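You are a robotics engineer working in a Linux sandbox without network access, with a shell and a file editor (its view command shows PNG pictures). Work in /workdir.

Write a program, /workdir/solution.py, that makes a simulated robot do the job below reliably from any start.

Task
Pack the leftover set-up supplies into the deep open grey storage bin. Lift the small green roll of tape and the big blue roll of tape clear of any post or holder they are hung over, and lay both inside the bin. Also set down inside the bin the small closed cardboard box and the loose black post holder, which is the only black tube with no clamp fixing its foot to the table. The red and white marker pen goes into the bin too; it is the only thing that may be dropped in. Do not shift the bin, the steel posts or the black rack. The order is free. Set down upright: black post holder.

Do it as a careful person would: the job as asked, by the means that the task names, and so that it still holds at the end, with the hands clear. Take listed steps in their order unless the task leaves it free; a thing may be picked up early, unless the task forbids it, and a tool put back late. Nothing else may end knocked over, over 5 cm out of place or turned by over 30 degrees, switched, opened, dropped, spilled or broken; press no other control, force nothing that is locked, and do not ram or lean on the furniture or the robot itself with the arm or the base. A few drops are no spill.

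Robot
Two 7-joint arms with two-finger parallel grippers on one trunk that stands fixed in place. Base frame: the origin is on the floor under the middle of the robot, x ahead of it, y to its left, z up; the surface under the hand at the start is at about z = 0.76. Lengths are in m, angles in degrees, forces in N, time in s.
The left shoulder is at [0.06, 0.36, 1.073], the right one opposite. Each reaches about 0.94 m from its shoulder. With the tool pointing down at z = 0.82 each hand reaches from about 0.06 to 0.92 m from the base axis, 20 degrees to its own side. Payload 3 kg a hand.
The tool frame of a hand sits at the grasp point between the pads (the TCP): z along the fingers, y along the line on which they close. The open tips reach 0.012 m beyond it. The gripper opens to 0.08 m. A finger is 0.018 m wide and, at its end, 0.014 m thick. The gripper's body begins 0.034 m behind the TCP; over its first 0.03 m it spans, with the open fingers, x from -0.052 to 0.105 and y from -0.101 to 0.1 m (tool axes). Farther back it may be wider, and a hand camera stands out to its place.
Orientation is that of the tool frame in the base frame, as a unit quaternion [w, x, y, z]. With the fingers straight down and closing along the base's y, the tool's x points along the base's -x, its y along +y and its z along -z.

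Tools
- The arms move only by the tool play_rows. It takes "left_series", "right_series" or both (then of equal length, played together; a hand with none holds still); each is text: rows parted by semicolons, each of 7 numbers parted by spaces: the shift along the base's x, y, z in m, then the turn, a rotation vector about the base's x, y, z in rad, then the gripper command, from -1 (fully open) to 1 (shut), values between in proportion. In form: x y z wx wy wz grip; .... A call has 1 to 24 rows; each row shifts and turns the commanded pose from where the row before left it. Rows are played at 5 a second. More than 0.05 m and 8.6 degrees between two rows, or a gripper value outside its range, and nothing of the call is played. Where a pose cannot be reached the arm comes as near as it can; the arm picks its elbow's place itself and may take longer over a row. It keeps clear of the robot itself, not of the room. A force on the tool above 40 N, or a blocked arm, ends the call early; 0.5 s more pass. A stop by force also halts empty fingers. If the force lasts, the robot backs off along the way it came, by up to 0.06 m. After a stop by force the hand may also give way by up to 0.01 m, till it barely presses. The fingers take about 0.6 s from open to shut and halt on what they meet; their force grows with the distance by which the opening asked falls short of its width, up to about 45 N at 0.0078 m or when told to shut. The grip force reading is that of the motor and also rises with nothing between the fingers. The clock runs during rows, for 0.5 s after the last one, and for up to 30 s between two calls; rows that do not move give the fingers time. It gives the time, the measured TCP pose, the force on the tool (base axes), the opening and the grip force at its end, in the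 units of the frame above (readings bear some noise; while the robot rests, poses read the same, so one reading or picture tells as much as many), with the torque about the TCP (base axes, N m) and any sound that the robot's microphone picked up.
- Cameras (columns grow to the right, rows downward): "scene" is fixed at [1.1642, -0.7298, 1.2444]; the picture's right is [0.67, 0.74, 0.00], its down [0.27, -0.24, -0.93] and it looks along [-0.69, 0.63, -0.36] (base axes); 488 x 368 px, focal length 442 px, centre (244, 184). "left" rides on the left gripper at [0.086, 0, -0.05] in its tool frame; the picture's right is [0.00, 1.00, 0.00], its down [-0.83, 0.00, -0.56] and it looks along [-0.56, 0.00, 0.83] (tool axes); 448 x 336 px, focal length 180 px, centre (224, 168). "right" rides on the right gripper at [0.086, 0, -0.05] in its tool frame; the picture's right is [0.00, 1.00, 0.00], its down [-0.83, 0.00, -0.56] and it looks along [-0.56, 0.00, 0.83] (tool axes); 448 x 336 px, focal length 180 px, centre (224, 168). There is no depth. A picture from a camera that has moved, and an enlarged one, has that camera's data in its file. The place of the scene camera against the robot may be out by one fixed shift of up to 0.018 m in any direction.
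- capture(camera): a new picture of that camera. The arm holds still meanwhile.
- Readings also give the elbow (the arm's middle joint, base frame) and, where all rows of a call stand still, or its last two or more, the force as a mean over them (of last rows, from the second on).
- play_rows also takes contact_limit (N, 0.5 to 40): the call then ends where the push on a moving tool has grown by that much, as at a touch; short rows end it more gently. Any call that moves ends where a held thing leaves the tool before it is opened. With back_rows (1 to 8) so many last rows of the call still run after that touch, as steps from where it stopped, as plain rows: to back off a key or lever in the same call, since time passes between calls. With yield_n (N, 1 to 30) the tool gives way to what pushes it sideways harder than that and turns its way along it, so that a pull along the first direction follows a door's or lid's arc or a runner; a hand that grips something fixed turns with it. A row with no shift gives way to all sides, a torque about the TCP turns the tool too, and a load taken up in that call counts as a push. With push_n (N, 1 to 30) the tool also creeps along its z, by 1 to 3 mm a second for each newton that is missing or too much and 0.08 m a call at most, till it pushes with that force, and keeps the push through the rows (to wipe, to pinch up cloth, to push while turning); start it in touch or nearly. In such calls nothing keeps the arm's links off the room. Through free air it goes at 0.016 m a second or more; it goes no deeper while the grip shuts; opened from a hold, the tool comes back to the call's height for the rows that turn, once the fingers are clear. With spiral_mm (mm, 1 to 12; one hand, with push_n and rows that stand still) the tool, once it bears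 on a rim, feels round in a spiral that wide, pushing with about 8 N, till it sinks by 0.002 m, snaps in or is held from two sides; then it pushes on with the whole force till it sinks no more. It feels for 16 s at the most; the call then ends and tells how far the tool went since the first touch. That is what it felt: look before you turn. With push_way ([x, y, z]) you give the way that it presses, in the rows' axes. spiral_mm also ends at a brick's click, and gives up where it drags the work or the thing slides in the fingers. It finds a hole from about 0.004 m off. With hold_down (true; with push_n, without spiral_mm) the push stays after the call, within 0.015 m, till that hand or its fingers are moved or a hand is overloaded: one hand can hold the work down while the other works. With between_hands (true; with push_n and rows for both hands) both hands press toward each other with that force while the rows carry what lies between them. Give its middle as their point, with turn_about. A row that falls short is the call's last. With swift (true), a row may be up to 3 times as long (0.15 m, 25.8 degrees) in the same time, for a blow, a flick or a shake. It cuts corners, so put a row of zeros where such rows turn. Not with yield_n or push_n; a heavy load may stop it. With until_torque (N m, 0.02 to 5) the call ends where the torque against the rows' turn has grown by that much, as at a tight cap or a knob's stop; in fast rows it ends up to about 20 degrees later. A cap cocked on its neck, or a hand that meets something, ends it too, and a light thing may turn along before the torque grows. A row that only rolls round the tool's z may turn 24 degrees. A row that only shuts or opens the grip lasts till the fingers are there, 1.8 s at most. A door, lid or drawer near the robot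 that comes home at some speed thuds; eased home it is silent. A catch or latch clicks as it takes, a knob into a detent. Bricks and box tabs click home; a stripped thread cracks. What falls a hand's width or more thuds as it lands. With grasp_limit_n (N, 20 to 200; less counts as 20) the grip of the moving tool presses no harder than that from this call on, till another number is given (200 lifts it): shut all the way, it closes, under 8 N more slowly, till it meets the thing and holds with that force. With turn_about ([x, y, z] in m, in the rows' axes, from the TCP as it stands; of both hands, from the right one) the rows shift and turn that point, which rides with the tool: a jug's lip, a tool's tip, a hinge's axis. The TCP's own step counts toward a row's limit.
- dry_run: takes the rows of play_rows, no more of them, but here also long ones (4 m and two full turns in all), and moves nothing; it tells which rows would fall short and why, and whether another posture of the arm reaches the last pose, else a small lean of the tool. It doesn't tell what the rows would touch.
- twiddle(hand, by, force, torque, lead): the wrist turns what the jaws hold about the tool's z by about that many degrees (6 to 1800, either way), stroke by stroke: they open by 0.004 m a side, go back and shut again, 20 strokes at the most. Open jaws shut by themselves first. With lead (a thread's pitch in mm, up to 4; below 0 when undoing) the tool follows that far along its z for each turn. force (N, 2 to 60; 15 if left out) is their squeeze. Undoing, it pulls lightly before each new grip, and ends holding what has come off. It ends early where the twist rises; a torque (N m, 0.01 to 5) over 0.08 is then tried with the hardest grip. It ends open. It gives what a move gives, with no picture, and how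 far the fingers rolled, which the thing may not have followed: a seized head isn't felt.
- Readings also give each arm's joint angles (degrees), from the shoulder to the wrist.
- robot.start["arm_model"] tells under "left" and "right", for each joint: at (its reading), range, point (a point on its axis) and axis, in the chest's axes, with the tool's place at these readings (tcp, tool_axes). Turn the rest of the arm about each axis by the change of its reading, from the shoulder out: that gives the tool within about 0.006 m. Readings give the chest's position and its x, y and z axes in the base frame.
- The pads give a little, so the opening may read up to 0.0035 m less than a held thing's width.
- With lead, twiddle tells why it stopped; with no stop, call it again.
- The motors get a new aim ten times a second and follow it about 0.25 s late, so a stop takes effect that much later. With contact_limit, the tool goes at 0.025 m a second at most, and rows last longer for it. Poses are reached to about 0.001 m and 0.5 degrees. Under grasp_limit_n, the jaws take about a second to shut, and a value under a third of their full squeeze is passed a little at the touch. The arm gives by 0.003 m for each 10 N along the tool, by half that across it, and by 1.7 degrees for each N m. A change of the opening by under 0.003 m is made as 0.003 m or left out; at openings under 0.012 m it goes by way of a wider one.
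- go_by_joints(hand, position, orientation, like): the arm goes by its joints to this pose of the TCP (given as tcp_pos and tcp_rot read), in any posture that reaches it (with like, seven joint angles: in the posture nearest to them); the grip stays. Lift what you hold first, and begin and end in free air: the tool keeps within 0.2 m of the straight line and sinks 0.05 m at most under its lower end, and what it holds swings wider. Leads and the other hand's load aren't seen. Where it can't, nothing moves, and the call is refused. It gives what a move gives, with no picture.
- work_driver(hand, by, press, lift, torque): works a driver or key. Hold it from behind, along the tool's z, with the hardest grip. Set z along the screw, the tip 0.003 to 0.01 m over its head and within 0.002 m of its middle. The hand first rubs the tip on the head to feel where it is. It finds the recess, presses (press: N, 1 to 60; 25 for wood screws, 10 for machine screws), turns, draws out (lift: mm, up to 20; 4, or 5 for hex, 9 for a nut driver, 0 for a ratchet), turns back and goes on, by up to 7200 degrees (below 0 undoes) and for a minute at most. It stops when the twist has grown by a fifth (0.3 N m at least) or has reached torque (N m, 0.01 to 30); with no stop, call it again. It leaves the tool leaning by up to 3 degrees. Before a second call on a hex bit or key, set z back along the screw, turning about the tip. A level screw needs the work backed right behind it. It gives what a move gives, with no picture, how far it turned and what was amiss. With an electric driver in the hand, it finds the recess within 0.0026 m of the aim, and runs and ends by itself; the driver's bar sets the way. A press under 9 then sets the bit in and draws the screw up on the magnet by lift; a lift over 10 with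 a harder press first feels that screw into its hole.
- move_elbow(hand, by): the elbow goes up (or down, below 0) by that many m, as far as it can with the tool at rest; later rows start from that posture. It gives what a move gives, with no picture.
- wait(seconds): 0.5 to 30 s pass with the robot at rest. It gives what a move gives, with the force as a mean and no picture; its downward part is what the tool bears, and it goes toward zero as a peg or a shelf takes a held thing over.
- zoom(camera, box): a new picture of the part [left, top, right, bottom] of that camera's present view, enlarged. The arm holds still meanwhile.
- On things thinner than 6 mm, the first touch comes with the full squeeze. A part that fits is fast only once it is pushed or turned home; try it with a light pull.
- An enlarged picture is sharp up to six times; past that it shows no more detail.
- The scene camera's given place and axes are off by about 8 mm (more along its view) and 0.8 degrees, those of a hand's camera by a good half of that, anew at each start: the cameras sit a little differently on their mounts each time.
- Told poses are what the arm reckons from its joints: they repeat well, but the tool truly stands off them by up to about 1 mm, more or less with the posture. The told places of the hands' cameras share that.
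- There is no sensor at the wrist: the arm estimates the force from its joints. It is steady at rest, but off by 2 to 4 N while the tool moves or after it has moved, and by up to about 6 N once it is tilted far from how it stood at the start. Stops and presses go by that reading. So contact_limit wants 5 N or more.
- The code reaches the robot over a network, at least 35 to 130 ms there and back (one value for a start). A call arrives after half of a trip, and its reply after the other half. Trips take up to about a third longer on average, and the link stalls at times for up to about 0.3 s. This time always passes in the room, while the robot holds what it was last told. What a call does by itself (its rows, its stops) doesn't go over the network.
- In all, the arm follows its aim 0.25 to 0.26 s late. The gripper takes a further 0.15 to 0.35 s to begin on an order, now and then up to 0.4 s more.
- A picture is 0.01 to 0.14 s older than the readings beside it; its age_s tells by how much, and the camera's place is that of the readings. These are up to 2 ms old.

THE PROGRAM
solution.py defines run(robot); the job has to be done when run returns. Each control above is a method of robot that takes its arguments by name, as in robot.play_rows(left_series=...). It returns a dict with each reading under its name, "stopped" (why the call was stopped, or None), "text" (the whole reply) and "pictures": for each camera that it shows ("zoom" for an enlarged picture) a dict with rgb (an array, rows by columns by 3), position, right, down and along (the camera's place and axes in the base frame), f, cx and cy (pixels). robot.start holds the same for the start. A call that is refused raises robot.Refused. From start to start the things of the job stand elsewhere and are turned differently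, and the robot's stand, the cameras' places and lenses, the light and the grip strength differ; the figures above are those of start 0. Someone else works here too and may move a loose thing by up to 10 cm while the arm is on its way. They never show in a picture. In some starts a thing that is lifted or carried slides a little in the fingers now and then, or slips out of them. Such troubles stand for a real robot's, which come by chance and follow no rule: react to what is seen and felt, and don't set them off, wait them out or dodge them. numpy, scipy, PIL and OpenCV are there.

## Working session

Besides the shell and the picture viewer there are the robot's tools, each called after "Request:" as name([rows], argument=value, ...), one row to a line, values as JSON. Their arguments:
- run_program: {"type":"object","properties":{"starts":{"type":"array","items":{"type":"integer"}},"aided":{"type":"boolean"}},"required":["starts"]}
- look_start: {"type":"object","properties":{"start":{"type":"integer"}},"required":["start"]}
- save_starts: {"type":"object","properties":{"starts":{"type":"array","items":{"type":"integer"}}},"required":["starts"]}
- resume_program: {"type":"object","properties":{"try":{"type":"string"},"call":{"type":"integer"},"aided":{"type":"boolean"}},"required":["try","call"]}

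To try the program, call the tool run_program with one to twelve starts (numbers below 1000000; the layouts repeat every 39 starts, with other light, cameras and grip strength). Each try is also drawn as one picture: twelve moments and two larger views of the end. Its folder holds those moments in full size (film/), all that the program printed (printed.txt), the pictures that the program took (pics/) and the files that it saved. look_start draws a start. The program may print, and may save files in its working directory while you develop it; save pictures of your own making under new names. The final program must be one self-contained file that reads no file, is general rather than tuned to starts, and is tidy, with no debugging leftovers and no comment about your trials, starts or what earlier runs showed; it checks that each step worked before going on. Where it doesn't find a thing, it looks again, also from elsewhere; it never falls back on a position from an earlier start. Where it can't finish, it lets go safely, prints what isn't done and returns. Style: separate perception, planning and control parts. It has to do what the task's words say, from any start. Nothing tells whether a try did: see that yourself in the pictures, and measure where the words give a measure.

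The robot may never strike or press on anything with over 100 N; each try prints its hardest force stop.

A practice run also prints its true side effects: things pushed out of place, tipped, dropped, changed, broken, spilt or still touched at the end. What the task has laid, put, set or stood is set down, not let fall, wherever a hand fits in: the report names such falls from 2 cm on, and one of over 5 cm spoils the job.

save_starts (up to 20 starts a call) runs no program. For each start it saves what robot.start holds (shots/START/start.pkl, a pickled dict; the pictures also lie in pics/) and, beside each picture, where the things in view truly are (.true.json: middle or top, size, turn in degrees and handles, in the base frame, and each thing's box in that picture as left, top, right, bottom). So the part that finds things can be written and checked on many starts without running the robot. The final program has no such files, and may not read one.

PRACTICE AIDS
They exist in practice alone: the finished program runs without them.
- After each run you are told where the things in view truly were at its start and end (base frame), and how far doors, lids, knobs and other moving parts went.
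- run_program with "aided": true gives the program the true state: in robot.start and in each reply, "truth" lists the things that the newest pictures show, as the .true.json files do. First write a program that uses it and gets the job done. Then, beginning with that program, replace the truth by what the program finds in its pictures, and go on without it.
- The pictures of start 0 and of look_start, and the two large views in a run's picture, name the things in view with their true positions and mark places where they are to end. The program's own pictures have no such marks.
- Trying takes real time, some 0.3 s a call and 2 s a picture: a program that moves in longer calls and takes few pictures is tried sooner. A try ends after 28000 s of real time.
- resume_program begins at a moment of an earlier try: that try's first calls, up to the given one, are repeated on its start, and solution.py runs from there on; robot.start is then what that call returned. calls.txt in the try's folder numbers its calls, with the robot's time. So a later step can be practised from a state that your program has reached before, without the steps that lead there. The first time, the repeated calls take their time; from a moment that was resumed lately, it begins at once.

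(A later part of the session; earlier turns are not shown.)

```bash
cd /workdir/dev; cat src/g_plan.py
```

```text
# ======================================================================================
# Planning: room on the table, grips and places
# ======================================================================================

OPEN = 0.08
RELEASE = 0.009
DRAG_GAP = 0.016
CRUISE = 0.23
ABOVE_ALL = 0.14
CAMERA_AT = np.array([0.086, 0, -0.05])
UNPROVEN_COST = 8
STACKING_COST = 12
REGRIP_COST = 25


class Terrain:
    """Heights within reach of a level origin, in its axes, on a grid of 1 mm."""

    def __init__(self, origin, things, clutter=None, without=None, reach=0.45):
        self.origin, self.reach, self.grown = origin, reach, {}
        axis = np.arange(-round(reach * 1000), round(reach * 1000)) / 1000
        self.heights = np.zeros((len(axis), len(axis)), np.float32)
        if clutter is not None:
            self.heights.flat = clutter.heights()[cell_of(carry(origin, vec(*grid(axis, axis, 0))))]
        skins = {shape: carry(inverse(origin) @ pose, shape.skin) for shape, pose in things}
        for skin in skins.values():
            footprint = cv2.convexHull(np.int32(np.rint((skin[:, 1::-1] + reach) * 1000)))
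            cv2.fillConvexPoly(self.heights, footprint, 0)
            cv2.polylines(self.heights, [footprint], True, 0, 12)
        skins.pop(without, None)
        for skin in skins.values():
            skin = skin[np.abs(skin[:, :2]).max(1) < axis[-1]]
            np.maximum.at(self.heights.ravel(), self.index(skin + reach), np.float32(skin[:, 2]))
        self.heights[self.heights > BIN_FLOOR + 0.001] += 0.0015

    def index(self, points):
        return np.rint(points[..., :2] * 1000).astype(np.int32) @ np.int32([len(self.heights), 1])

    def depths(self, points, spots, margin):
        """How far under the surface each of a body's points lies, with the body over each spot."""
        if margin not in self.grown:
            self.grown[margin] = cv2.dilate(self.heights, disc(margin, 0.001)).ravel()
        cells = self.index(spots + self.reach)[:, None] + self.index(points)
        return self.grown[margin].take(cells, mode="clip") - np.float32(points[:, 2])

    def lowest(self, points, spots, margin):
        """For each spot, how low a body made of these points can be brought straight down over it."""
        return self.depths(points, spots, margin).max(1)

    def blocks(self, tool, gap, margin):
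        """The share of the hand that cannot come straight down with it to this pose."""
        points = carry(inverse(self.origin) @ tool, hand_points(round(gap, 3)))
        return np.mean(self.depths(points, np.zeros((1, 2)), margin) > -0.0005)

    def room(self, spots, height=0.0):
        """Distance from each spot to the nearest thing that is higher than this."""
        return ndimage.distance_transform_edt(self.heights <= height).take(self.index(spots + self.reach)) / 1000


class Surround:
    """What stands around a thing. The clutter's heights are only an upper bound, so reaching a little
    way into them is dear, but not ruled out."""

    def __init__(self, scene, shape):
        self.shape, self.pose = shape, scene.poses[shape]
        origin = frame(self.pose[:3, 3] * (1, 1, 0))
        self.suspected = Terrain(origin, scene.things(), scene.clutter, shape)
        self.known = Terrain(origin, scene.things(), without=shape)
        self.itself = Terrain(origin, [(shape, self.pose)])

    def crowding(self, tool, gap):
        """Cost of bringing the hand straight down to this pose."""
        blocked = np.array([self.suspected.blocks(tool, gap, margin) for margin in (0.004, 0.007, 0.012, 0.02)])
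        if blocked[0] > 0.15 or self.known.blocks(tool, gap, 0.002):
            return np.inf
        return (UNPROVEN_COST + 30 * blocked[0]) * (blocked[0] > 0) + 0.6 * np.count_nonzero(blocked)

    def rubbing(self, shifts):
        """Cost of sliding the thing over the table by each of these shifts."""
        body = carry(frame(self.pose[:3, 3] * UP, self.pose[:3, :3]), self.shape.probes)
        known, suspected = (np.max([terrain.depths(body, part * shifts, 0.002) for part in (0.3, 0.6, 1)], 0) > 0.003
                            for terrain in (self.known, self.suspected))
        return np.where(known.any(1), np.inf, 3 * suspected.any(1) + 200 * suspected.mean(1))


def opening_for(width):
    return min(width + 0.02, OPEN)


def grips(shape, pose):
    """Tool poses that hold a thing, each with the width between the pads and a cost."""
    level = shape.level(pose)

    def around(direction, position, rotation):
        return frame(pose[:3, 3], level.T @ turned(heading(direction))) @ frame(position, rotation)

    if shape is GREEN:
        yaw, tilt, roll = grid(np.arange(0, 360, 7.5), [16, 20, 8, 24, 0, 32], [0, -4, 4, -8, 8])
        return around(level[2], (0, 0, 0.01), aim(yaw, tilt, roll)), 0.062, ((tilt - 12) / 16) ** 2 + np.abs(roll) / 2
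    if shape is BLUE:
        yaw, side, tilt = grid(np.arange(0, 360, 15), [-1, 1], [14, 22, 4])
        position = turned(yaw)[..., 1] * 0.047 * side[:, None] + 0.012 * UP
        return around(level[2], position, aim(yaw, tilt)), 0.018, np.abs(tilt - 14) / 40
    if shape is MARKER:
        yaw, along, tilt, roll = grid([0, 180], [0, -0.015, 0.015, -0.03, 0.03], [0, 12, 25, 35], [0, -10, 10])
        position = vec(along, 0, 0.005 + tilt / 1e4 * (tilt < 30) + np.abs(roll) / 3300)
        cost = np.abs(along) / 0.02 + tilt / 20 + np.abs(roll) / 6
        return around(pose[:3, 2], position, aim(yaw, tilt, roll)), 0.0166, cost
    if shape is BOX:
        corners = BOX.corners @ (level @ pose[:3, :3]).T
        edge = max((corners[4] - corners[0], corners[2] - corners[0]), key=lambda e: norm(e[:2]))
        half = (corners @ turned(heading(edge))).max(0)
        yaw, along, tilt = grid([0, 90, 180, 270], [0, -0.012, 0.012, -0.024, 0.024], [14, 4, 22, 32, 42])
        width = 2 * np.where(yaw % 180, half[0], half[1])
        position = turned(yaw)[..., 0] * along[:, None] + (half[2] - 0.006) * UP
        cost = np.where(width < 0.07, np.abs(along) / 0.03 + np.abs(tilt - 14) / 20, np.inf)
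        return around(edge, position, aim(yaw, tilt)), width, cost
    if pose[2, 2] < 0.8:
        return fallen_holder_grips(pose)
    yaw, tilt, height = grid([0, 180, 90, 270, -15, 15, 165, 195], [12, 5, 20, 26], [0.016, 0.021, 0.026])
    over_knob = yaw % 180 == 90
    cost = np.abs(wrap(yaw, 90)) / 30 + np.abs(tilt - 12) / 30 + (height - 0.016) / 0.005
    return pose @ frame(vec(0.007 * over_knob, 0, height), aim(yaw, tilt)), np.where(over_knob, 0.039, 0.0244), cost


def fallen_holder_grips(pose):
    """Grips across the tube, and from end to end. Only those that lean towards its top can stand it up."""
    flat = frame(pose[:3, 3], HOLDER.level(pose, lying=True).T @ turned(heading(pose[:3, 2])))
    yaw, lean, along, above = grid([0, 180], [78, 65, 52, 44, 36, 20, 5, -12, -27, -40],
                                   [-0.016, -0.005, 0.005, 0.015, 0.026], [0.003, 0.007])
    tools = flat @ frame(vec(along, 0, above), aim(yaw, np.where(yaw == 0, lean, -lean)))
    stands = (lean > 33) & (carry(inverse(pose) @ tools, hand_points(OPEN)[::3])[..., 2].min(1) > -0.028)

    def meets_knob(spins):
        knob = carry(frame(rotation=turned(spins)), KNOB.corners()).reshape(-1, 3)
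        x, y, z = np.moveaxis(carry(inverse(tools) @ pose, knob), -1, 0)
        return ((np.abs(x) < 0.01) & (np.abs(y) > 0.012) & (z < 0.013)).any(1)

    costs = np.where(stands, (78 - lean) / 40, 10) + slant(tools[:, :3, 2]) / 40 + above / 0.004
    costs += 1.5 * meets_knob(np.arange(0, 360, 20)) + 14 * meets_knob(np.array([-15, 0, 15]))
    yaw, tilt, aside = grid([-90, 90], [0, 15, 30, 45, 55, -12, -22, -30], [0, -0.005, 0.005])
    by_ends = flat @ frame(vec(0, aside, 0.004), aim(yaw, tilt))
    costs = np.r_[costs, 15 + np.abs(tilt) / 20 + np.abs(aside) / 0.005]
    return np.r_[tools, by_ends], np.repeat([0.0244, 0.07], [len(tools), len(by_ends)]), costs


def turning_grips(shape, pose):
    """Grips askew across a rod that lies: closing the fingers turns it into line with them."""
    skew, yaw, tilt = grid([-55, -40, -25, 25, 40, 55], [0, 180], [0, 12, 25, 35, 45])
    tools = frame(pose[:3, 3] + 0.008 * UP, aim(heading(pose[:3, 2]) + yaw + skew, tilt))
    skew = np.radians(np.abs(skew))
    return tools, 2 * shape.parts[0].radius / np.cos(skew) + 0.02 * np.tan(skew), 3 * skew + tilt / 30


@dataclass
class Pick:
    cost: float = np.inf
    hand: str = None
    tool: np.ndarray = None
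    width: float = 0.0
    cramped: bool = True


@dataclass
class Look:
    cost: float = np.inf
    hand: str = None
    tools: list = ()


@dataclass
class Drag:
    cost: float = np.inf
    hand: str = None
    tool: np.ndarray = None
    shift: np.ndarray = None


@dataclass
class Place:
    """Where the tool lets go, where the thing comes to rest, and how wide the fingers open."""
    cost: float = np.inf
    tool: np.ndarray = None
    rest: np.ndarray = None
    opening: float = OPEN


def cheapest(*options):
    return min(options, key=lambda option: option.cost)


class Placing:
    """Ways to set down a thing that is held as it is, with the tool at the given pose.
    hardship gives a cost for tool poses."""

    LEANS = {HOLDER: ([0], [0]), BOX: ([-6, 0, 6], [-16, -8, 0, 8, 16]), MARKER: ([-12, 0, 12], [0]),
             BLUE: ([-8, 0, 8, 16], [-18, -9, 0, 9, 18]), GREEN: ([-8, 0, 8, 16], [-27, -18, -9, 0, 9, 18, 27])}

    def __init__(self, shape, pose, tool, width, terrain, hardship, lying=False):
        self.shape, self.held, self.terrain, self.hardship = shape, inverse(tool) @ pose, terrain, hardship
        self.level = angles_of(frame(rotation=shape.level(pose, lying) @ tool[:3, :3])) * (0, 1, 1)
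        self.standing = shape is HOLDER and not lying
        under_knob = self.standing and inverse(self.held)[2, 3] < 0.008
        self.opening = OPEN if under_knob else min(width + RELEASE, OPEN)
        self.hand = hand_points(round(self.opening, 3)) - self.held[:3, 3]
        self.body = shape.probes @ self.held[:3, :3].T

    def in_bin(self):
        """The hand fits into the bin only lengthwise; the pen is let go across it."""
        if not -25 < self.level[1] < 60 or abs(self.level[2]) > 45:
            return Place()
        yaws = np.add.outer([0, 180], [-9, 0, 9]).ravel() + 90 * (self.shape is MARKER)
        spots = vec(*grid(np.arange(-0.056, 0.057, 0.004), np.arange(-0.096, 0.097, 0.004)))
        place = self.best(yaws, self.LEANS[self.shape], spots, self.slot)
        for step in (1.0, 0.5) if place.tool is not None else ():
            tool = inverse(self.terrain.origin) @ place.tool
            yaw, tilt, roll = angles_of(tool) - self.level
            leans = [np.unique(np.clip(lean + step * np.array([-4, 0, 4]), min(span), max(span)).round(1))
                     for lean, span in zip((tilt, roll), self.LEANS[self.shape])]
            spots = (tool @ self.held)[:2, 3].round(3) + 0.002 * step * vec(*grid(range(-3, 4), range(-3, 4)))
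            place = cheapest(place, self.best(yaw + step * np.array([-4, 0, 4]), leans, spots, self.slot))
        return place

    def slot(self, spots, body):
        """The tapes lie one within the other at the back, so that holder and box have the front."""
        across, along = np.abs(spots[:, 0]), spots[:, 1]
        if self.shape is HOLDER:
            beside = np.where(spots[:, 0] > 0, across + body[:, 0].min(), across - body[:, 0].max())
            return np.maximum(0.033 - beside, 0) / 0.004 + np.abs(along + 0.07) / 0.01
        if self.shape is BOX:
            return np.abs(across - 0.02) / 0.02 + np.abs(along + 0.06) / 0.03
        if self.shape is MARKER:
            return across / 0.03 + np.abs(along - 0.042) / 0.01
        return np.maximum(across - 0.009, 0) / 0.0015 + np.maximum(0.033 - along, 0) / 0.003

    def on_table(self):
        """A roomy place on the table."""
        spots = vec(*grid(np.arange(-0.12, 0.13, 0.02), np.arange(-0.32, 0.33, 0.02)))
        room = self.terrain.room(spots)
        costs = 8 * ramp(room, 0.13, 0.03) + norm(spots) / 0.2
        return self.best(np.arange(0, 360, 20), ([0], [0]), spots[room > 0.03], lambda *_: costs[room > 0.03])

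    def best(self, yaws, leans, spots, wish):
        """The best place with one of these yaws and leans of the hand, on one of these spots."""
        options = [option for yaw in yaws for option in self.options(yaw, leans, spots, wish)]
        tools, rests, costs = map(np.concatenate, zip(*options))
        possible = np.isfinite(costs)
        if not possible.any():
            return Place()
        tools, rests = self.terrain.origin @ tools[possible], self.terrain.origin @ rests[possible]
        costs = costs[possible] + self.hardship(tools)
        return cheapest(Place(), Place(costs.min(), tools[costs.argmin()], rests[costs.argmin()], self.opening))

    def options(self, yaw, leans, spots, wish):
        """Tool poses, resting poses and costs on the best spots, for each lean."""
        flat, lowest = aim(yaw, *self.level[1:]), self.terrain.lowest
        height, cost = self.resting(self.body @ flat.T, spots)
        cost = cost + wish(spots, self.body @ flat.T)
        best = np.argsort(cost)[:min(120, np.isfinite(cost).sum())]
        spots, height, cost = spots[best], height[best], cost[best]
        for tilt, roll in zip(*grid(*leans)):
            rotation = aim(*self.level + (yaw, tilt, roll))
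            hand = self.hand @ rotation.T
            hand = hand[hand[:, 2] < 0.14]
            touch = lowest(self.body @ rotation.T, spots, 0.002)
            stop = np.maximum(lowest(hand, spots, 0.002) + 0.001, touch)
            tight = ramp(lowest(hand, spots, 0.004) - stop, 0, 0.02)
            yield (frame(vec(*spots.T, stop) - rotation @ self.held[:3, 3], rotation),
                   frame(vec(*spots.T, height), flat @ self.held[:3, :3]),
                   cost + self.fall_cost(stop - height, stop - touch) + tight + (abs(tilt) + abs(roll)) / 40)

    def resting(self, body, spots):
        """Height of the thing's middle at rest on each spot, and a cost for lying on or close to others."""
        height, roomy = self.terrain.lowest(body, spots, 0.002), self.terrain.lowest(body, spots, 0.005)
        raised = height + body[:, 2].min() - BIN_FLOOR
        if self.shape is MARKER:
            return height, np.where(raised < 0.056, (roomy > height + 0.01) + raised / 0.03, np.inf)
        stacked = np.where((raised < 0.056) & (self.shape is not HOLDER), STACKING_COST + raised / 0.01, np.inf)
        return height, np.where(raised < 0.002, 1.5 * (roomy > height + 0.002), stacked)

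    def fall_cost(self, sinking, drop):
        """sinking: how far the thing's middle comes down once let go; drop: how far before it touches."""
        if self.shape is MARKER:
            return sinking / 0.03
        if self.standing:
            return np.where(drop < 0.002, 0, np.inf)
        cost = (np.maximum(sinking, 0) + drop) / 0.01 + np.maximum(sinking - 0.02, 0) / 0.004
        return np.where(sinking < 0.04, cost, np.inf)


class Planner:
    def __init__(self, scene, arms):
        self.scene, self.arms, self.failures = scene, arms, []

    def hardship(self, hand, tools):
        """Strain of the arm at these poses and above them, and a cost for repeating what has failed."""
        arm, above = self.arms[hand], at_height(tools, CRUISE)
        cost = arm.posture(np.stack([tools, above])).strain().max(0)
        steep = np.isfinite(cost) & (np.abs(angles_of(above)[:, 1:]).max(1) > STEEP)
        if steep.any():
            cost[steep] = np.maximum(cost[steep], arm.posture(arm.stopover(above[steep])).strain())
        differences = (np.abs((tools - failed) * (1, 1, 1, 40)).max((1, 2)) for failed in self.failures)
        return cost + sum(4 * (difference < 0.15) for difference in differences)

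    def terrain(self, origin, without, reach=0.45):
        return Terrain(origin, self.scene.things(), self.scene.clutter, without, reach)

    def in_bin(self, hand, shape, pose, tool, width, terrain=None):
        """Where in the bin a hand sets down a thing that it holds."""
        terrain = terrain or self.terrain(self.scene.poses[BIN], shape)
        return Placing(shape, pose, tool, width, terrain, partial(self.hardship, hand)).in_bin()

    def on_table(self, hand, shape, pose, tool, width, lying=False):
        """Where on the table's front part, to that hand's side, it sets the thing down for a new grip."""
        def hardship(tools):
            cost = self.hardship(hand, tools)
            return cost + self.standing_up(terrain, tools @ inverse(tool) @ pose) if lying else cost

        terrain = self.terrain(frame((self.scene.clutter.edge + 0.16, 0.25 * SIDE[hand], 0)), shape, 0.7)
        return Placing(shape, pose, tool, width, terrain, hardship, lying).on_table()

    def standing_up(self, terrain, poses):
        """For each pose of the lying holder, how hard it is to take it from towards its top."""
        tools = at_height(frame(poses[:, :3, 3], aim(heading(poses[:, :3, 2]), 55)), 0.018)
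        costs = np.min([self.hardship(hand, tools) for hand in self.arms], 0)
        for index in np.flatnonzero(np.isfinite(costs)):
            costs[index] += sum(6 * (terrain.blocks(tools[index], 0.05, margin) > 0) for margin in (0.007, 0.012, 0.02))
        return costs

    def picks(self, shape, grips_of):
        """All of some grips that the hands can take."""
        surround = Surround(self.scene, shape)
        tools, widths, costs = grips_of(shape, surround.pose)
        widths = np.broadcast_to(widths, costs.shape)
        costs = {hand: costs + np.abs(angles_of(tools)[:, 2]) / 10 + self.hardship(hand, tools) for hand in self.arms}
        for index in np.flatnonzero(np.isfinite(np.minimum(*costs.values()))):
            tool, width = tools[index], widths[index]
            if not surround.itself.blocks(tool, opening_for(width), 0.002):
                crowding = surround.crowding(tool, opening_for(width))
                for hand in self.arms:
                    yield Pick(costs[hand][index] + crowding, hand, tool, width, crowding > UNPROVEN_COST)

    def pick(self, shape):
        """The hand and grip with which a thing is best picked up and then set down in the bin."""
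        pose, best, tried = self.scene.poses[shape], Pick(), {}
        terrain = self.terrain(self.scene.poses[BIN], shape)
        for pick in sorted(self.picks(shape, grips), key=lambda option: option.cost):
            if pick.cost + 1 >= best.cost:
                break
            held = inverse(pick.tool) @ pose
            key = pick.hand, *np.rint(held[:3, 3] / 0.002), *np.rint(np.abs(held[:3, 2]) * 20)
            if key not in tried:
                tried[key] = self.in_bin(pick.hand, shape, pose, pick.tool, pick.width, terrain).cost
            pick.cost += min(tried[key], REGRIP_COST)
            best = cheapest(best, pick)
        return best

    def turn(self, shape):
        """How a rod that lies so that no hand fits across it is turned where it lies."""
        lies = shape in (HOLDER, MARKER) and slant(self.scene.poses[shape][:3, 2]) > 60
        return cheapest(Pick(), *self.picks(shape, turning_grips)) if lies else Pick()

    def drag(self, shape):
        """How the fingertips, pressed on top of a thing that is hemmed in, draw it into the open."""
        surround, best = Surround(self.scene, shape), Drag()
        way, length = grid(np.arange(0, 360, 15), [0.03, 0.05, 0.07, 0.1])
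        shifts = turned(way)[..., 0] * length[:, None]
        costs = surround.rubbing(shifts[:, :2]) + length / 0.03
        costs += 20 * ramp(surround.suspected.room(shifts[:, :2], 0.06), 0.13, 0.03)
        costs[surround.pose[0, 3] + shifts[:, 0] < self.scene.clutter.edge + 0.04] = np.inf
        yaw, tilt = grid(np.arange(0, 360, 15), [0, 10, -10, 20])
        top = carry(surround.pose, shape.corners)[:, 2].max()
        tools = at_height(frame(surround.pose[:3, 3], aim(yaw, tilt)), top + 0.016)
        for index in np.argsort(costs)[:4]:
            ends = shifted(tools, shifts[index])
            crowding = [surround.crowding(tool, DRAG_GAP) + surround.crowding(end, DRAG_GAP) for tool, end in zip(tools, ends)]
            for hand in self.arms:
                total = np.maximum(self.hardship(hand, tools), self.hardship(hand, ends)) + crowding + np.abs(tilt) / 10
                best = cheapest(best, Drag(costs[index] + total.min(), hand, tools[total.argmin()], shifts[index]))
        return best

    def look(self, hand, point, start):
        """Three tool poses from which the hand's camera sees a point on the table from different sides."""
        yaw, tilt, standoff = grid(np.arange(0, 360, 20), [8, 18, 28], [0.13, 0.08, 0.03, -0.03, -0.1])
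        rotation = aim(yaw, tilt)
        position = point - turned(yaw)[..., 0] * standoff[:, None] - rotation @ CAMERA_AT
        tools = frame(vec(position[:, 0], position[:, 1], CRUISE), rotation)
        posture = self.arms[hand].posture(tools)
        costs = posture.strain() + (0.13 - standoff) / 0.05 + np.abs(tilt - 18) / 40
        chosen, total = [], 0
        for _ in range(3):
            chosen.append(costs.argmin())
            total += costs.min()
            costs = costs + 6 * ramp(np.abs(wrap(yaw - yaw[chosen[-1]])), 115, 40)
        chosen.sort(key=posture.roll.take, reverse=bool(self.arms[hand].posture(start).roll > 0))
        return cheapest(Look(), Look(total, hand, tools[chosen]))
```

```bash
cd /workdir/dev; cat src/h_arm.py src/e_scene.py src/f_kin.py
```

```text
# ======================================================================================
# Control: one arm and what it holds
# ======================================================================================

PARK = {"left": frame((0.36, 0.36, 0.6), aim(0)), "right": frame((0.36, -0.22, 0.6), aim(0))}


class Setback(Exception):
    """A step did not work out."""


class Arm:
    def __init__(self, robot, hand):
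        self.robot, self.hand, self.reading = robot, hand, robot.start
        self.kinematics = Kinematics(robot.start, hand)
        self.opening, self.mounting = OPEN, np.zeros(6)

    @property
    def pose(self):
        rotation = Rotation.from_quat(np.roll(self.reading[self.hand + "_tcp_rot"], -1)).as_matrix()
        return frame(self.reading[self.hand + "_tcp_pos"] - TABLE, rotation)

    @property
    def gap(self):
        return self.reading[self.hand + "_finger_gap"]

    def view(self, reply=None):
        picture = (reply or self.robot.capture(camera=self.hand))["pictures"][self.hand]
        return View(picture, self.pose, self.gap).mount(self.mounting)

    def play(self, steps, **options):
        """Play shifts and turns; tells whether all of them were played."""
        rows = np.c_[steps, np.full(len(steps), np.clip(1 - 2 * self.opening / OPEN, -1, 1))]
        for part in np.array_split(rows, (len(rows) + 23) // 24):
            series = ";".join(" ".join(f"{value:.6f}" for value in row) for row in part)
            self.reading = self.robot.play_rows(**{self.hand + "_series": series}, **options)
            if self.reading["stopped"]:
                return False
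        return True

    def steps_to(self, goal, step):
        twist = twist_to(goal, self.pose)
        count = int(max(norm(twist[:3]) / step, np.degrees(norm(twist[3:])) / 6)) + 1
        return np.tile(twist / count, (count, 1))

    def move(self, goal, step=0.03, **options):
        """Go straight to a pose."""
        if not self.play(self.steps_to(goal, step), **options):
            raise Setback(self.reading["stopped"])

    def feel(self, goal, force=6):
        """Go slowly to a pose and stop at a touch; tells whether there was none."""
        return self.play(self.steps_to(goal, 0.005), contact_limit=force)

    def rise(self):
        """Go straight up, slowly at first, until the hand is above everything on the table."""
        climb = CRUISE - self.pose[2, 3]
        if climb > 0.1:
            self.move(shifted(self.pose, 0.03 * UP), 0.006)
        if climb > 0.005:
            self.move(at_height(self.pose, CRUISE), 0.02)

    def hop(self, goal, joints):
        """Go to a pose close by, in a given posture; tells whether nothing stopped the arm."""
        try:
            self.reading = self.robot.go_by_joints(
                hand=self.hand, position=list(goal[:3, 3] + TABLE), like=list(joints),
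                orientation=list(np.roll(Rotation.from_matrix(goal[:3, :3]).as_quat(), 1)))
        except self.robot.Refused:
            self.play(self.steps_to(goal, 0.03))
        return not self.reading["stopped"]

    def travel(self, goal):
        """Go to a pose above everything on the table. A blocked arm backs out and keeps wider of the pillar."""
        if norm(twist_to(goal, self.pose) * (1, 1, 0, 0.1, 0.1, 0.1)) < 0.015 and self.pose[2, 3] > ABOVE_ALL:
            return self.move(goal)
        self.rise()
        for waypoint in self.kinematics.route(self.pose, goal):
            origin = self.pose, self.reading[self.hand + "_joint angles"]
            if not self.hop(waypoint, self.kinematics.joints(waypoint)):
                setback = Setback(self.reading["stopped"])
                if "blocked" in self.reading["stopped"]:
                    self.kinematics.caution += 0.01
                    self.hop(*origin)
                raise setback
        if apart(self.pose, goal) > 0.01:
            raise Setback("the hand fell short")

    def park(self):
        if apart(self.pose, PARK[self.hand]) > 0.02:
            self.travel(PARK[self.hand])

    def open(self, opening):
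        if opening != self.opening:
            self.opening = opening
            self.play(np.zeros((1, 6)))

    def shut(self, force):
        self.opening = 0.0
        self.play(np.zeros((3, 6)), grasp_limit_n=force)

    def holds(self):
        """Whether something is between the shut fingers, once these have had time to close."""
        if self.opening > 0:
            return False
        self.reading = self.robot.wait(seconds=1.5 if self.reading["stopped"] else 0.5)
        return self.gap > 0.008


class Load:
    """A thing between an arm's fingers. held is its pose in the tool's axes, and taken_at
    the tool's pose when it was picked up."""

    def __init__(self, arm, shape, pose):
        self.arm, self.shape, self.taken_at, self.held = arm, shape, arm.pose, inverse(arm.pose) @ pose

    @property
    def pose(self):
        return self.arm.pose @ self.held

    def check(self):
        if not self.arm.holds():
            raise Setback("it has slipped out of the fingers")

    def look(self):
        """See how it lies in the hand now; tells whether it could be made out."""
        self.check()
        seen = in_hand(self.shape, self.arm.view(), self.held)
        if seen is not None:
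            self.held = seen if apart(seen, self.held) > 0.005 else nudged(self.held, twist_to(seen, self.held) / 2)
        return seen is not None

    def hover(self, tool):
        """The pose over this one at which the thing just clears everything."""
        return shifted(tool, UP * max(ABOVE_ALL - carry(tool @ self.held, self.shape.corners)[:, 2].min(), 0))

    def release(self, opening=None):
        self.arm.open(opening or min(self.arm.gap + RELEASE, OPEN))
        self.arm.rise()


# ======================================================================================
# Perception: what is known about the room
# ======================================================================================

SUPPLIES = GREEN, HOLDER, BLUE, BOX, MARKER
WORK_AREA = (CELLS[..., 0] > 0.34) & (CELLS[..., 0] < 0.96) & (np.abs(CELLS[..., 1]) < 0.72)
UPRIGHT = 0.98
GOOD_MATCH = {BIN: 0.9, BLUE: 0.8, GREEN: 0.7, BOX: 0.7, HOLDER: 0.7, MARKER: 0.8}


class Scene:
    """Where the bin and the supplies are, and what else stands on the table. doubts holds,
    for each thing whose place is not sure, the point at which to look for it first."""

    def __init__(self):
        self.poses, self.doubts, self.clutter = {}, {}, Clutter()

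    def things(self):
        return list(self.poses.items())

    def in_bin(self, shape):
        """Whether all of a thing lies within the bin's walls."""
        if shape not in self.poses or BIN not in self.poses:
            return False
        corners = carry(inverse(self.poses[BIN]) @ self.poses[shape], shape.corners)
        return bool((np.abs(corners) < (0.08, 0.122, 0.125)).all())

    def packed(self, shape):
        return self.in_bin(shape) and shape not in self.doubts and (shape is not HOLDER or self.poses[shape][2, 2] > UPRIGHT)

    def finder(self, views, shape, wary=False):
        covers = [(other, pose) for other, pose in self.things() if other in (BIN, BOX) and other is not shape]
        return Finder(views, covers, self.misgiving) if wary else Finder(views, covers)

    def misgiving(self, shape, pose):
        """A thing can hardly reach into the table or another thing, or be where something else has always stood."""
        points = carry(pose, shape.probes)
        clash = any(shape.contains(carry(inverse(pose) @ place, other.skin[::3]), -0.003).any()
                    for other, place in self.things() if other is not shape and other not in self.doubts)
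        crowding = np.mean(self.clutter.heights()[cell_of(points)] > points[:, 2] + 0.005)
        return 0.25 * ((clash or points[:, 2].min() < -0.005) + crowding)

    def survey(self, views):
        """Find everything in the first views of the table."""
        finder = Finder(views)
        for shape in (BIN, *SUPPLIES):
            rests = shape.rests[-1:] if shape is GREEN else shape.rests[:1]
            self.accept(shape, finder.search(shape, WORK_AREA & ~self.taken(shape), rests))
        self.clutter.edge = table_edge(views)
        self.note_clutter(views)

    def note_clutter(self, views):
        for view in views:
            self.clutter.add(view, self.things())

    def accept(self, shape, found):
        """Take a sighting for true if it matches well; tells whether it does."""
        if found.match < GOOD_MATCH[shape]:
            return False
        self.poses[shape] = found.pose
        self.doubts.pop(shape, None)
        if shape is GREEN and POST not in self.poses and 12 < slant(found.pose[:3, 2]) < 30 and not self.in_bin(GREEN):
            self.poses[POST] = post_of(found.pose)
        return True

    def taken(self, shape):
        """Map of where other things stand; the holder and a tape may stand one within the other."""
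        taken = np.zeros(CELLS.shape[:2], np.uint8)
        for other, pose in self.things():
            if other is not shape and {other, shape} - {HOLDER, BLUE, GREEN, POST}:
                cv2.fillConvexPoly(taken, cv2.convexHull(np.int32(cell_of(carry(pose, other.corners))).T[:, ::-1].copy()), 1)
        return taken > 0

    def hung(self, shape):
        pose = self.poses[shape]
        return shape is GREEN and POST in self.poses and norm((pose - self.poses[POST])[:2, 3]) < 0.02

    def confirm(self, shape, views):
        """Fit a thing where it is thought to be."""
        pose = self.poses[shape]
        finder = self.finder(views, shape, wary=shape is HOLDER and pose[2, 2] < UPRIGHT)
        lies_flat = abs(carry(pose, shape.corners)[:, 2].min()) < 0.002 and slant(pose[:3, 2]) % 90 < 0.5
        freedom = ON_TOP if lies_flat else LOOSE
        found = finder.best_fit(shape, [pose], freedom)
        return finder.spin(found.pose, freedom) if shape is HOLDER else found

    def seek(self, shape, views, around):
        """The best sighting near a point: at rest on the table, or else aslant or on top of something."""
        finder, near = self.finder(views, shape, wary=True), WORK_AREA & (norm(CELLS - around[:2]) < 0.22)
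        found = finder.search(shape, near & ~self.taken(shape), shape.rests)
        if shape is BIN:
            return found
        raised = [(shifted(pose, rise * UP), period) for rise in (0.004, 0.016, 0.03) for pose, period in shape.rests]
        guesses = [finder.best_fit(shape, finder.guesses(shape, lie, near, 3), 2 * LOOSE) for lie in raised if found.match < 1]
        guesses = [finder.hunt(shape, guess.pose, 2 * LOOSE) for guess in sorted([found, *guesses], key=lambda g: -g.match)[:4]]
        if shape is HOLDER:
            found, guesses = finder.spin(found.pose, ON_TOP), [finder.spin(guess.pose, LOOSE) for guess in guesses]
        return preferred(found, clearest(*guesses))

    def find(self, shape, views, around):
        """The best sighting of a thing, where it was or else near a point."""
        if not views:
            return Sighting()
        found = self.confirm(shape, views) if shape in self.poses else Sighting()
        return found if found.match > 1 else preferred(found, self.seek(shape, views, around))

    def is_sure(self, shape, found):
        """A sighting in a new place has to match better than one that bears out the old."""
        margin = found.match - GOOD_MATCH[shape]
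        return margin > 0.2 or margin > 0 and shape in self.poses and apart(found.pose, self.poses[shape]) < 0.01

    def settle(self, shape, views):
        """Find a thing that has just been let go in the bin."""
        freedom = LOOSE * ((4, 4, 2, 1.5, 1.5, 1.5) if shape is MARKER else (1, 1, 0.5, 0.5, 0.5, 1))
        self.accept(shape, self.finder(views, shape).hunt(shape, self.poses[shape], freedom))
        self.review(shape, views)

    def review(self, shape, views):
        """See that a thing has not upset the holder on its way into the bin. The others may be covered by now."""
        for other in (BIN, *filter(self.packed, SUPPLIES)):
            if other is not shape and not self.accept(other, self.confirm(other, views)) and other in (BIN, HOLDER):
                self.doubts[other] = self.poses[other][:3, 3]


def post_of(tape_pose):
    """The steel post hardly shows, but a tape that hangs aslant has it against its raised side."""
    downhill = unit(tape_pose[:3, 2] * np.sign(tape_pose[2, 2]) * (1, 1, 0))
    return frame(tape_pose[:3, 3] * (1, 1, 0) - 0.006 * downhill)


def in_hand(shape, view, held):
    """Find a held thing between the fingers; the pose is given and returned in the tool's axes."""
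    sightings = []
    for scale in (1, 3):
        spread = np.diag([0.005 * scale, 0.001 * scale, 0.004 * scale, 0.015 + 0.015 * scale, 0.15 * scale, 0.03])
        freedom = (spread.reshape(6, 2, 3) @ view.tool[:3, :3].T).reshape(6, 6)
        sightings.append(Finder([view]).hunt(shape, view.tool @ held, freedom))
    found = preferred(*sightings)
    if shape is HOLDER and (view.tool @ held)[2, 2] < UPRIGHT:
        found = Finder([view]).spin(found.pose, freedom / 3)
    return inverse(view.tool) @ found.pose if found.match > GOOD_MATCH[shape] else None


# ======================================================================================
# Planning: how an arm stands
# ======================================================================================

@dataclass
class Posture:
    """spare: reach left over; twist: turn of the forearm; bend: angle between forearm and tool; roll: last
    joint, from mid-range; room: distance from the pillar; low: height of the forearm's lowest point."""
    spare: np.ndarray
    twist: np.ndarray
    bend: np.ndarray
    roll: np.ndarray
    elbow: np.ndarray
    room: np.ndarray
    low: np.ndarray

    def strain(self):
        """Nothing for an easy posture, infinite for one that the arm cannot take."""
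        limits = ((self.spare, 0.04, 0.012, 1), (self.twist, 70, 95, 2), (self.bend, 28, 14, 1),
                  (np.abs(self.roll), 130, 152, 1), (self.room, 0.04, 0.008, 3), (self.low, 0.14, 0.105, 4))
        shares = [(ramp(value, easy, utmost), weight) for value, easy, utmost, weight in limits]
        return sum(np.where(share < 1, weight * share, np.inf) for share, weight in shares)


class Kinematics:
    """One arm with its elbow up. The right elbow points inward, away from the pillar that stands
    before the table's right corner."""

    def __init__(self, start, hand):
        self.model = model = {key: np.array(value) for key, value in start["arm_model"][hand].items()}
        self.side, self.elbow_heading = SIDE[hand], {"left": None, "right": 31.0}[hand]
        self.points = points = model["point"] + start["chest position"] - TABLE
        self.tool = frame(model["tcp"] + start["chest position"] - TABLE, model["tool_axes"].T)
        self.shoulder = points[1]
        self.upper, self.fore = norm(points[3] - points[1]), norm(points[5] - points[3])
        self.crook = np.arccos(abs(model["axis"][4] @ unit(points[5] - points[3])))
        self.upper_crook = np.arccos(abs(model["axis"][2] @ unit(points[3] - points[1])))
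        to_tool = self.tool[:3, 3] - points[5]
        self.length = abs(to_tool @ model["axis"][6])
        self.offset = np.sqrt(to_tool @ to_tool - self.length ** 2)
        self.roll_middle = model["range"][6].mean()
        self.pillar, self.caution = np.array([(0.175, -1.0), (0.455, -0.44)]), 0.0

    def place_pillar(self, edge, post=None):
        """Narrow down where the pillar stands, from the table's edge and the post that is screwed to the table."""
        self.pillar[:, 0] = edge - 0.187, edge - 0.103
        if post is not None:
            self.pillar[1, 1] = post[1, 3] - 0.87

    def posture(self, poses):
        """How the arm stands at each of these tool poses."""
        x, y, z, position = np.moveaxis(poses[..., :3, :], -1, 0)
        flange = position - self.length * z - self.shoulder
        forearm, swivel = unit(flange * (1, 1, 0)), 0.0
        for _ in range(8):
            outward = unit(forearm - dot(forearm, z)[..., None] * z)
            wrist = flange - self.offset * outward
            span, along = norm(wrist)[..., None], unit(wrist)
            corner = np.arccos(np.clip((span ** 2 + self.fore ** 2 - self.upper ** 2) / (2 * span * self.fore), -1, 0.9999))
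            middle, radius = span - self.fore * np.cos(corner), self.fore * np.sin(corner)
            leftward = unit(np.cross(UP, along))
            upward = np.cross(along, leftward)
            if self.elbow_heading is not None:
                aside = turned(self.elbow_heading)[:, 1:2]
                upper_arm = along / np.tan(np.arctan2(radius, middle) + self.upper_crook) + np.cos(swivel) * upward
                sine = -(upper_arm @ aside) / (leftward @ aside)
                swivel = np.arcsin(np.clip(sine, -0.5, 0.5))
            across = np.cos(swivel) * upward + np.sin(swivel) * leftward
            forearm = np.cos(corner + self.crook) * along - np.sin(corner + self.crook) * across
        roll = -self.side * heading(vec(-dot(outward, x), dot(outward, y)))
        elbow = middle * along + radius * across
        hinge, knuckle = np.cross(along, across), unit(np.cross(forearm, z))
        housing, palm = elbow + 0.075 * hinge, flange + (self.length - 0.08) * z
        arm = [(0.058, 0.5 * elbow), (0.058, 0.8 * elbow), (0.04, housing - 0.018 * along), (0.04, housing + 0.018 * along),
               (0.052, (housing + wrist - 0.28 * forearm) / 2), (0.05, wrist + 0.08 * knuckle),
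               *[(0.06, wrist - back * forearm) for back in (0.28, 0.21, 0.14, 0.07, 0)]]
        hand = [(0.065, flange - 0.02 * z), (0.08, flange + 0.08 * z),
                (0.045, palm + 0.07 * y), (0.045, palm - 0.07 * y), (0.035, palm + 0.085 * x)]
        return Posture(spare=self.upper + self.fore - span[..., 0], twist=angle(-hinge, knuckle), bend=angle(forearm, z),
                       roll=wrap(roll - self.roll_middle), elbow=self.shoulder + elbow, room=self.room(arm + hand),
                       low=self.shoulder[2] + np.min([place[..., 2] - radius for radius, place in arm], 0))

    def room(self, balls):
        """Distance from the pillar of the nearest of some balls, each a radius and a place from the shoulder."""
        radii, places = zip(*balls)
        places = (np.stack(places, -2) + self.shoulder)[..., :2]
        return (norm(places - places.clip(*self.pillar)) - radii).min(-1) - self.caution

    def bearing(self, pose):
        return heading(pose[..., :3, 3] - self.shoulder)

    def joints(self, pose):
        """Joint angles for one tool pose."""
        posture, inward = self.posture(pose), -self.side * self.bearing(pose)
        first = inward if self.elbow_heading is None else self.elbow_heading
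        seed = np.array([first, 25, inward - first, 100, 0, posture.bend, posture.roll + self.roll_middle])

        def misfit(angles):
            turns = unit(self.model["axis"]) * np.radians(angles - self.model["at"])[:, None]
            links = [np.eye(4)]
            for point, rotation in zip(self.points, Rotation.from_rotvec(turns).as_matrix()):
                links.append(links[-1] @ frame(point - rotation @ point, rotation))
            elbow = carry(links[3], self.points[3:4])[0]
            return np.r_[(links[7] @ self.tool - pose)[:3].ravel(), 0.3 * (elbow - posture.elbow),
                         4e-4 * (angles[0] - first), 2e-5 * (angles - seed)]

        low, high = self.model["range"].T
        return least_squares(misfit, np.clip(seed, low + 1, high - 1), bounds=(low, high), x_scale=30, max_nfev=60).x

    def within_reach(self, poses):
        shortfall = np.maximum(0.03 - self.posture(poses).spare, 0)
        return shifted(poses, unit((self.shoulder - poses[..., :3, 3]) * (1, 1, 0)) * shortfall[..., None])

    def stopover(self, poses):
        """Where a hand that is steeply tilted at these poses stands up to travel, its last joint still in range."""
        upright, roll = nearly_upright(poses), self.posture(poses).roll
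        limit = np.maximum(np.abs(roll), 135)
        roll = roll + wrap(self.posture(upright).roll - roll)
        yaw = self.side * (roll.clip(-limit, limit) - roll)
        return self.within_reach(frame(upright[..., :3, 3], turned(yaw) @ upright[..., :3, :3]))

    def route(self, start, goal):
        """Waypoints from start to goal, the hand turning the way that the last joint allows."""
        ends = self.stopover(np.stack([start, goal]))
        first, last = angles_of(ends)
        turn = np.diff(self.side * self.posture(ends).roll + self.bearing(ends))[0]
        last[0] = first[0] + turn + wrap(last[0] - first[0] - turn)
        count = 4 * int(max(norm(goal[:3, 3] - start[:3, 3]) / 0.22, abs(last[0] - first[0]) / 90) + 1) + 1
        path = frame(np.linspace(start[:3, 3], goal[:3, 3], count), aim(*np.linspace(first, last, count).T))
        path, detour = self.within_reach(path), np.zeros(count)
        for _ in range(10):
            detour += 0.03 * (self.posture(shifted(path, vec(0, detour, 0))).room < 0.015)
        path = shifted(path, vec(0, ndimage.maximum_filter1d(detour, 3), 0))
        stops = ndimage.maximum_filter1d((self.posture(path).room < 0.04) | (detour > 0), 3) | (np.arange(count) % 4 == 0)
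        stops[[0, -1]] = apart(ends[0], start) > 0.005, apart(ends[1], goal) > 0.005
        return [*path[stops], goal]
```

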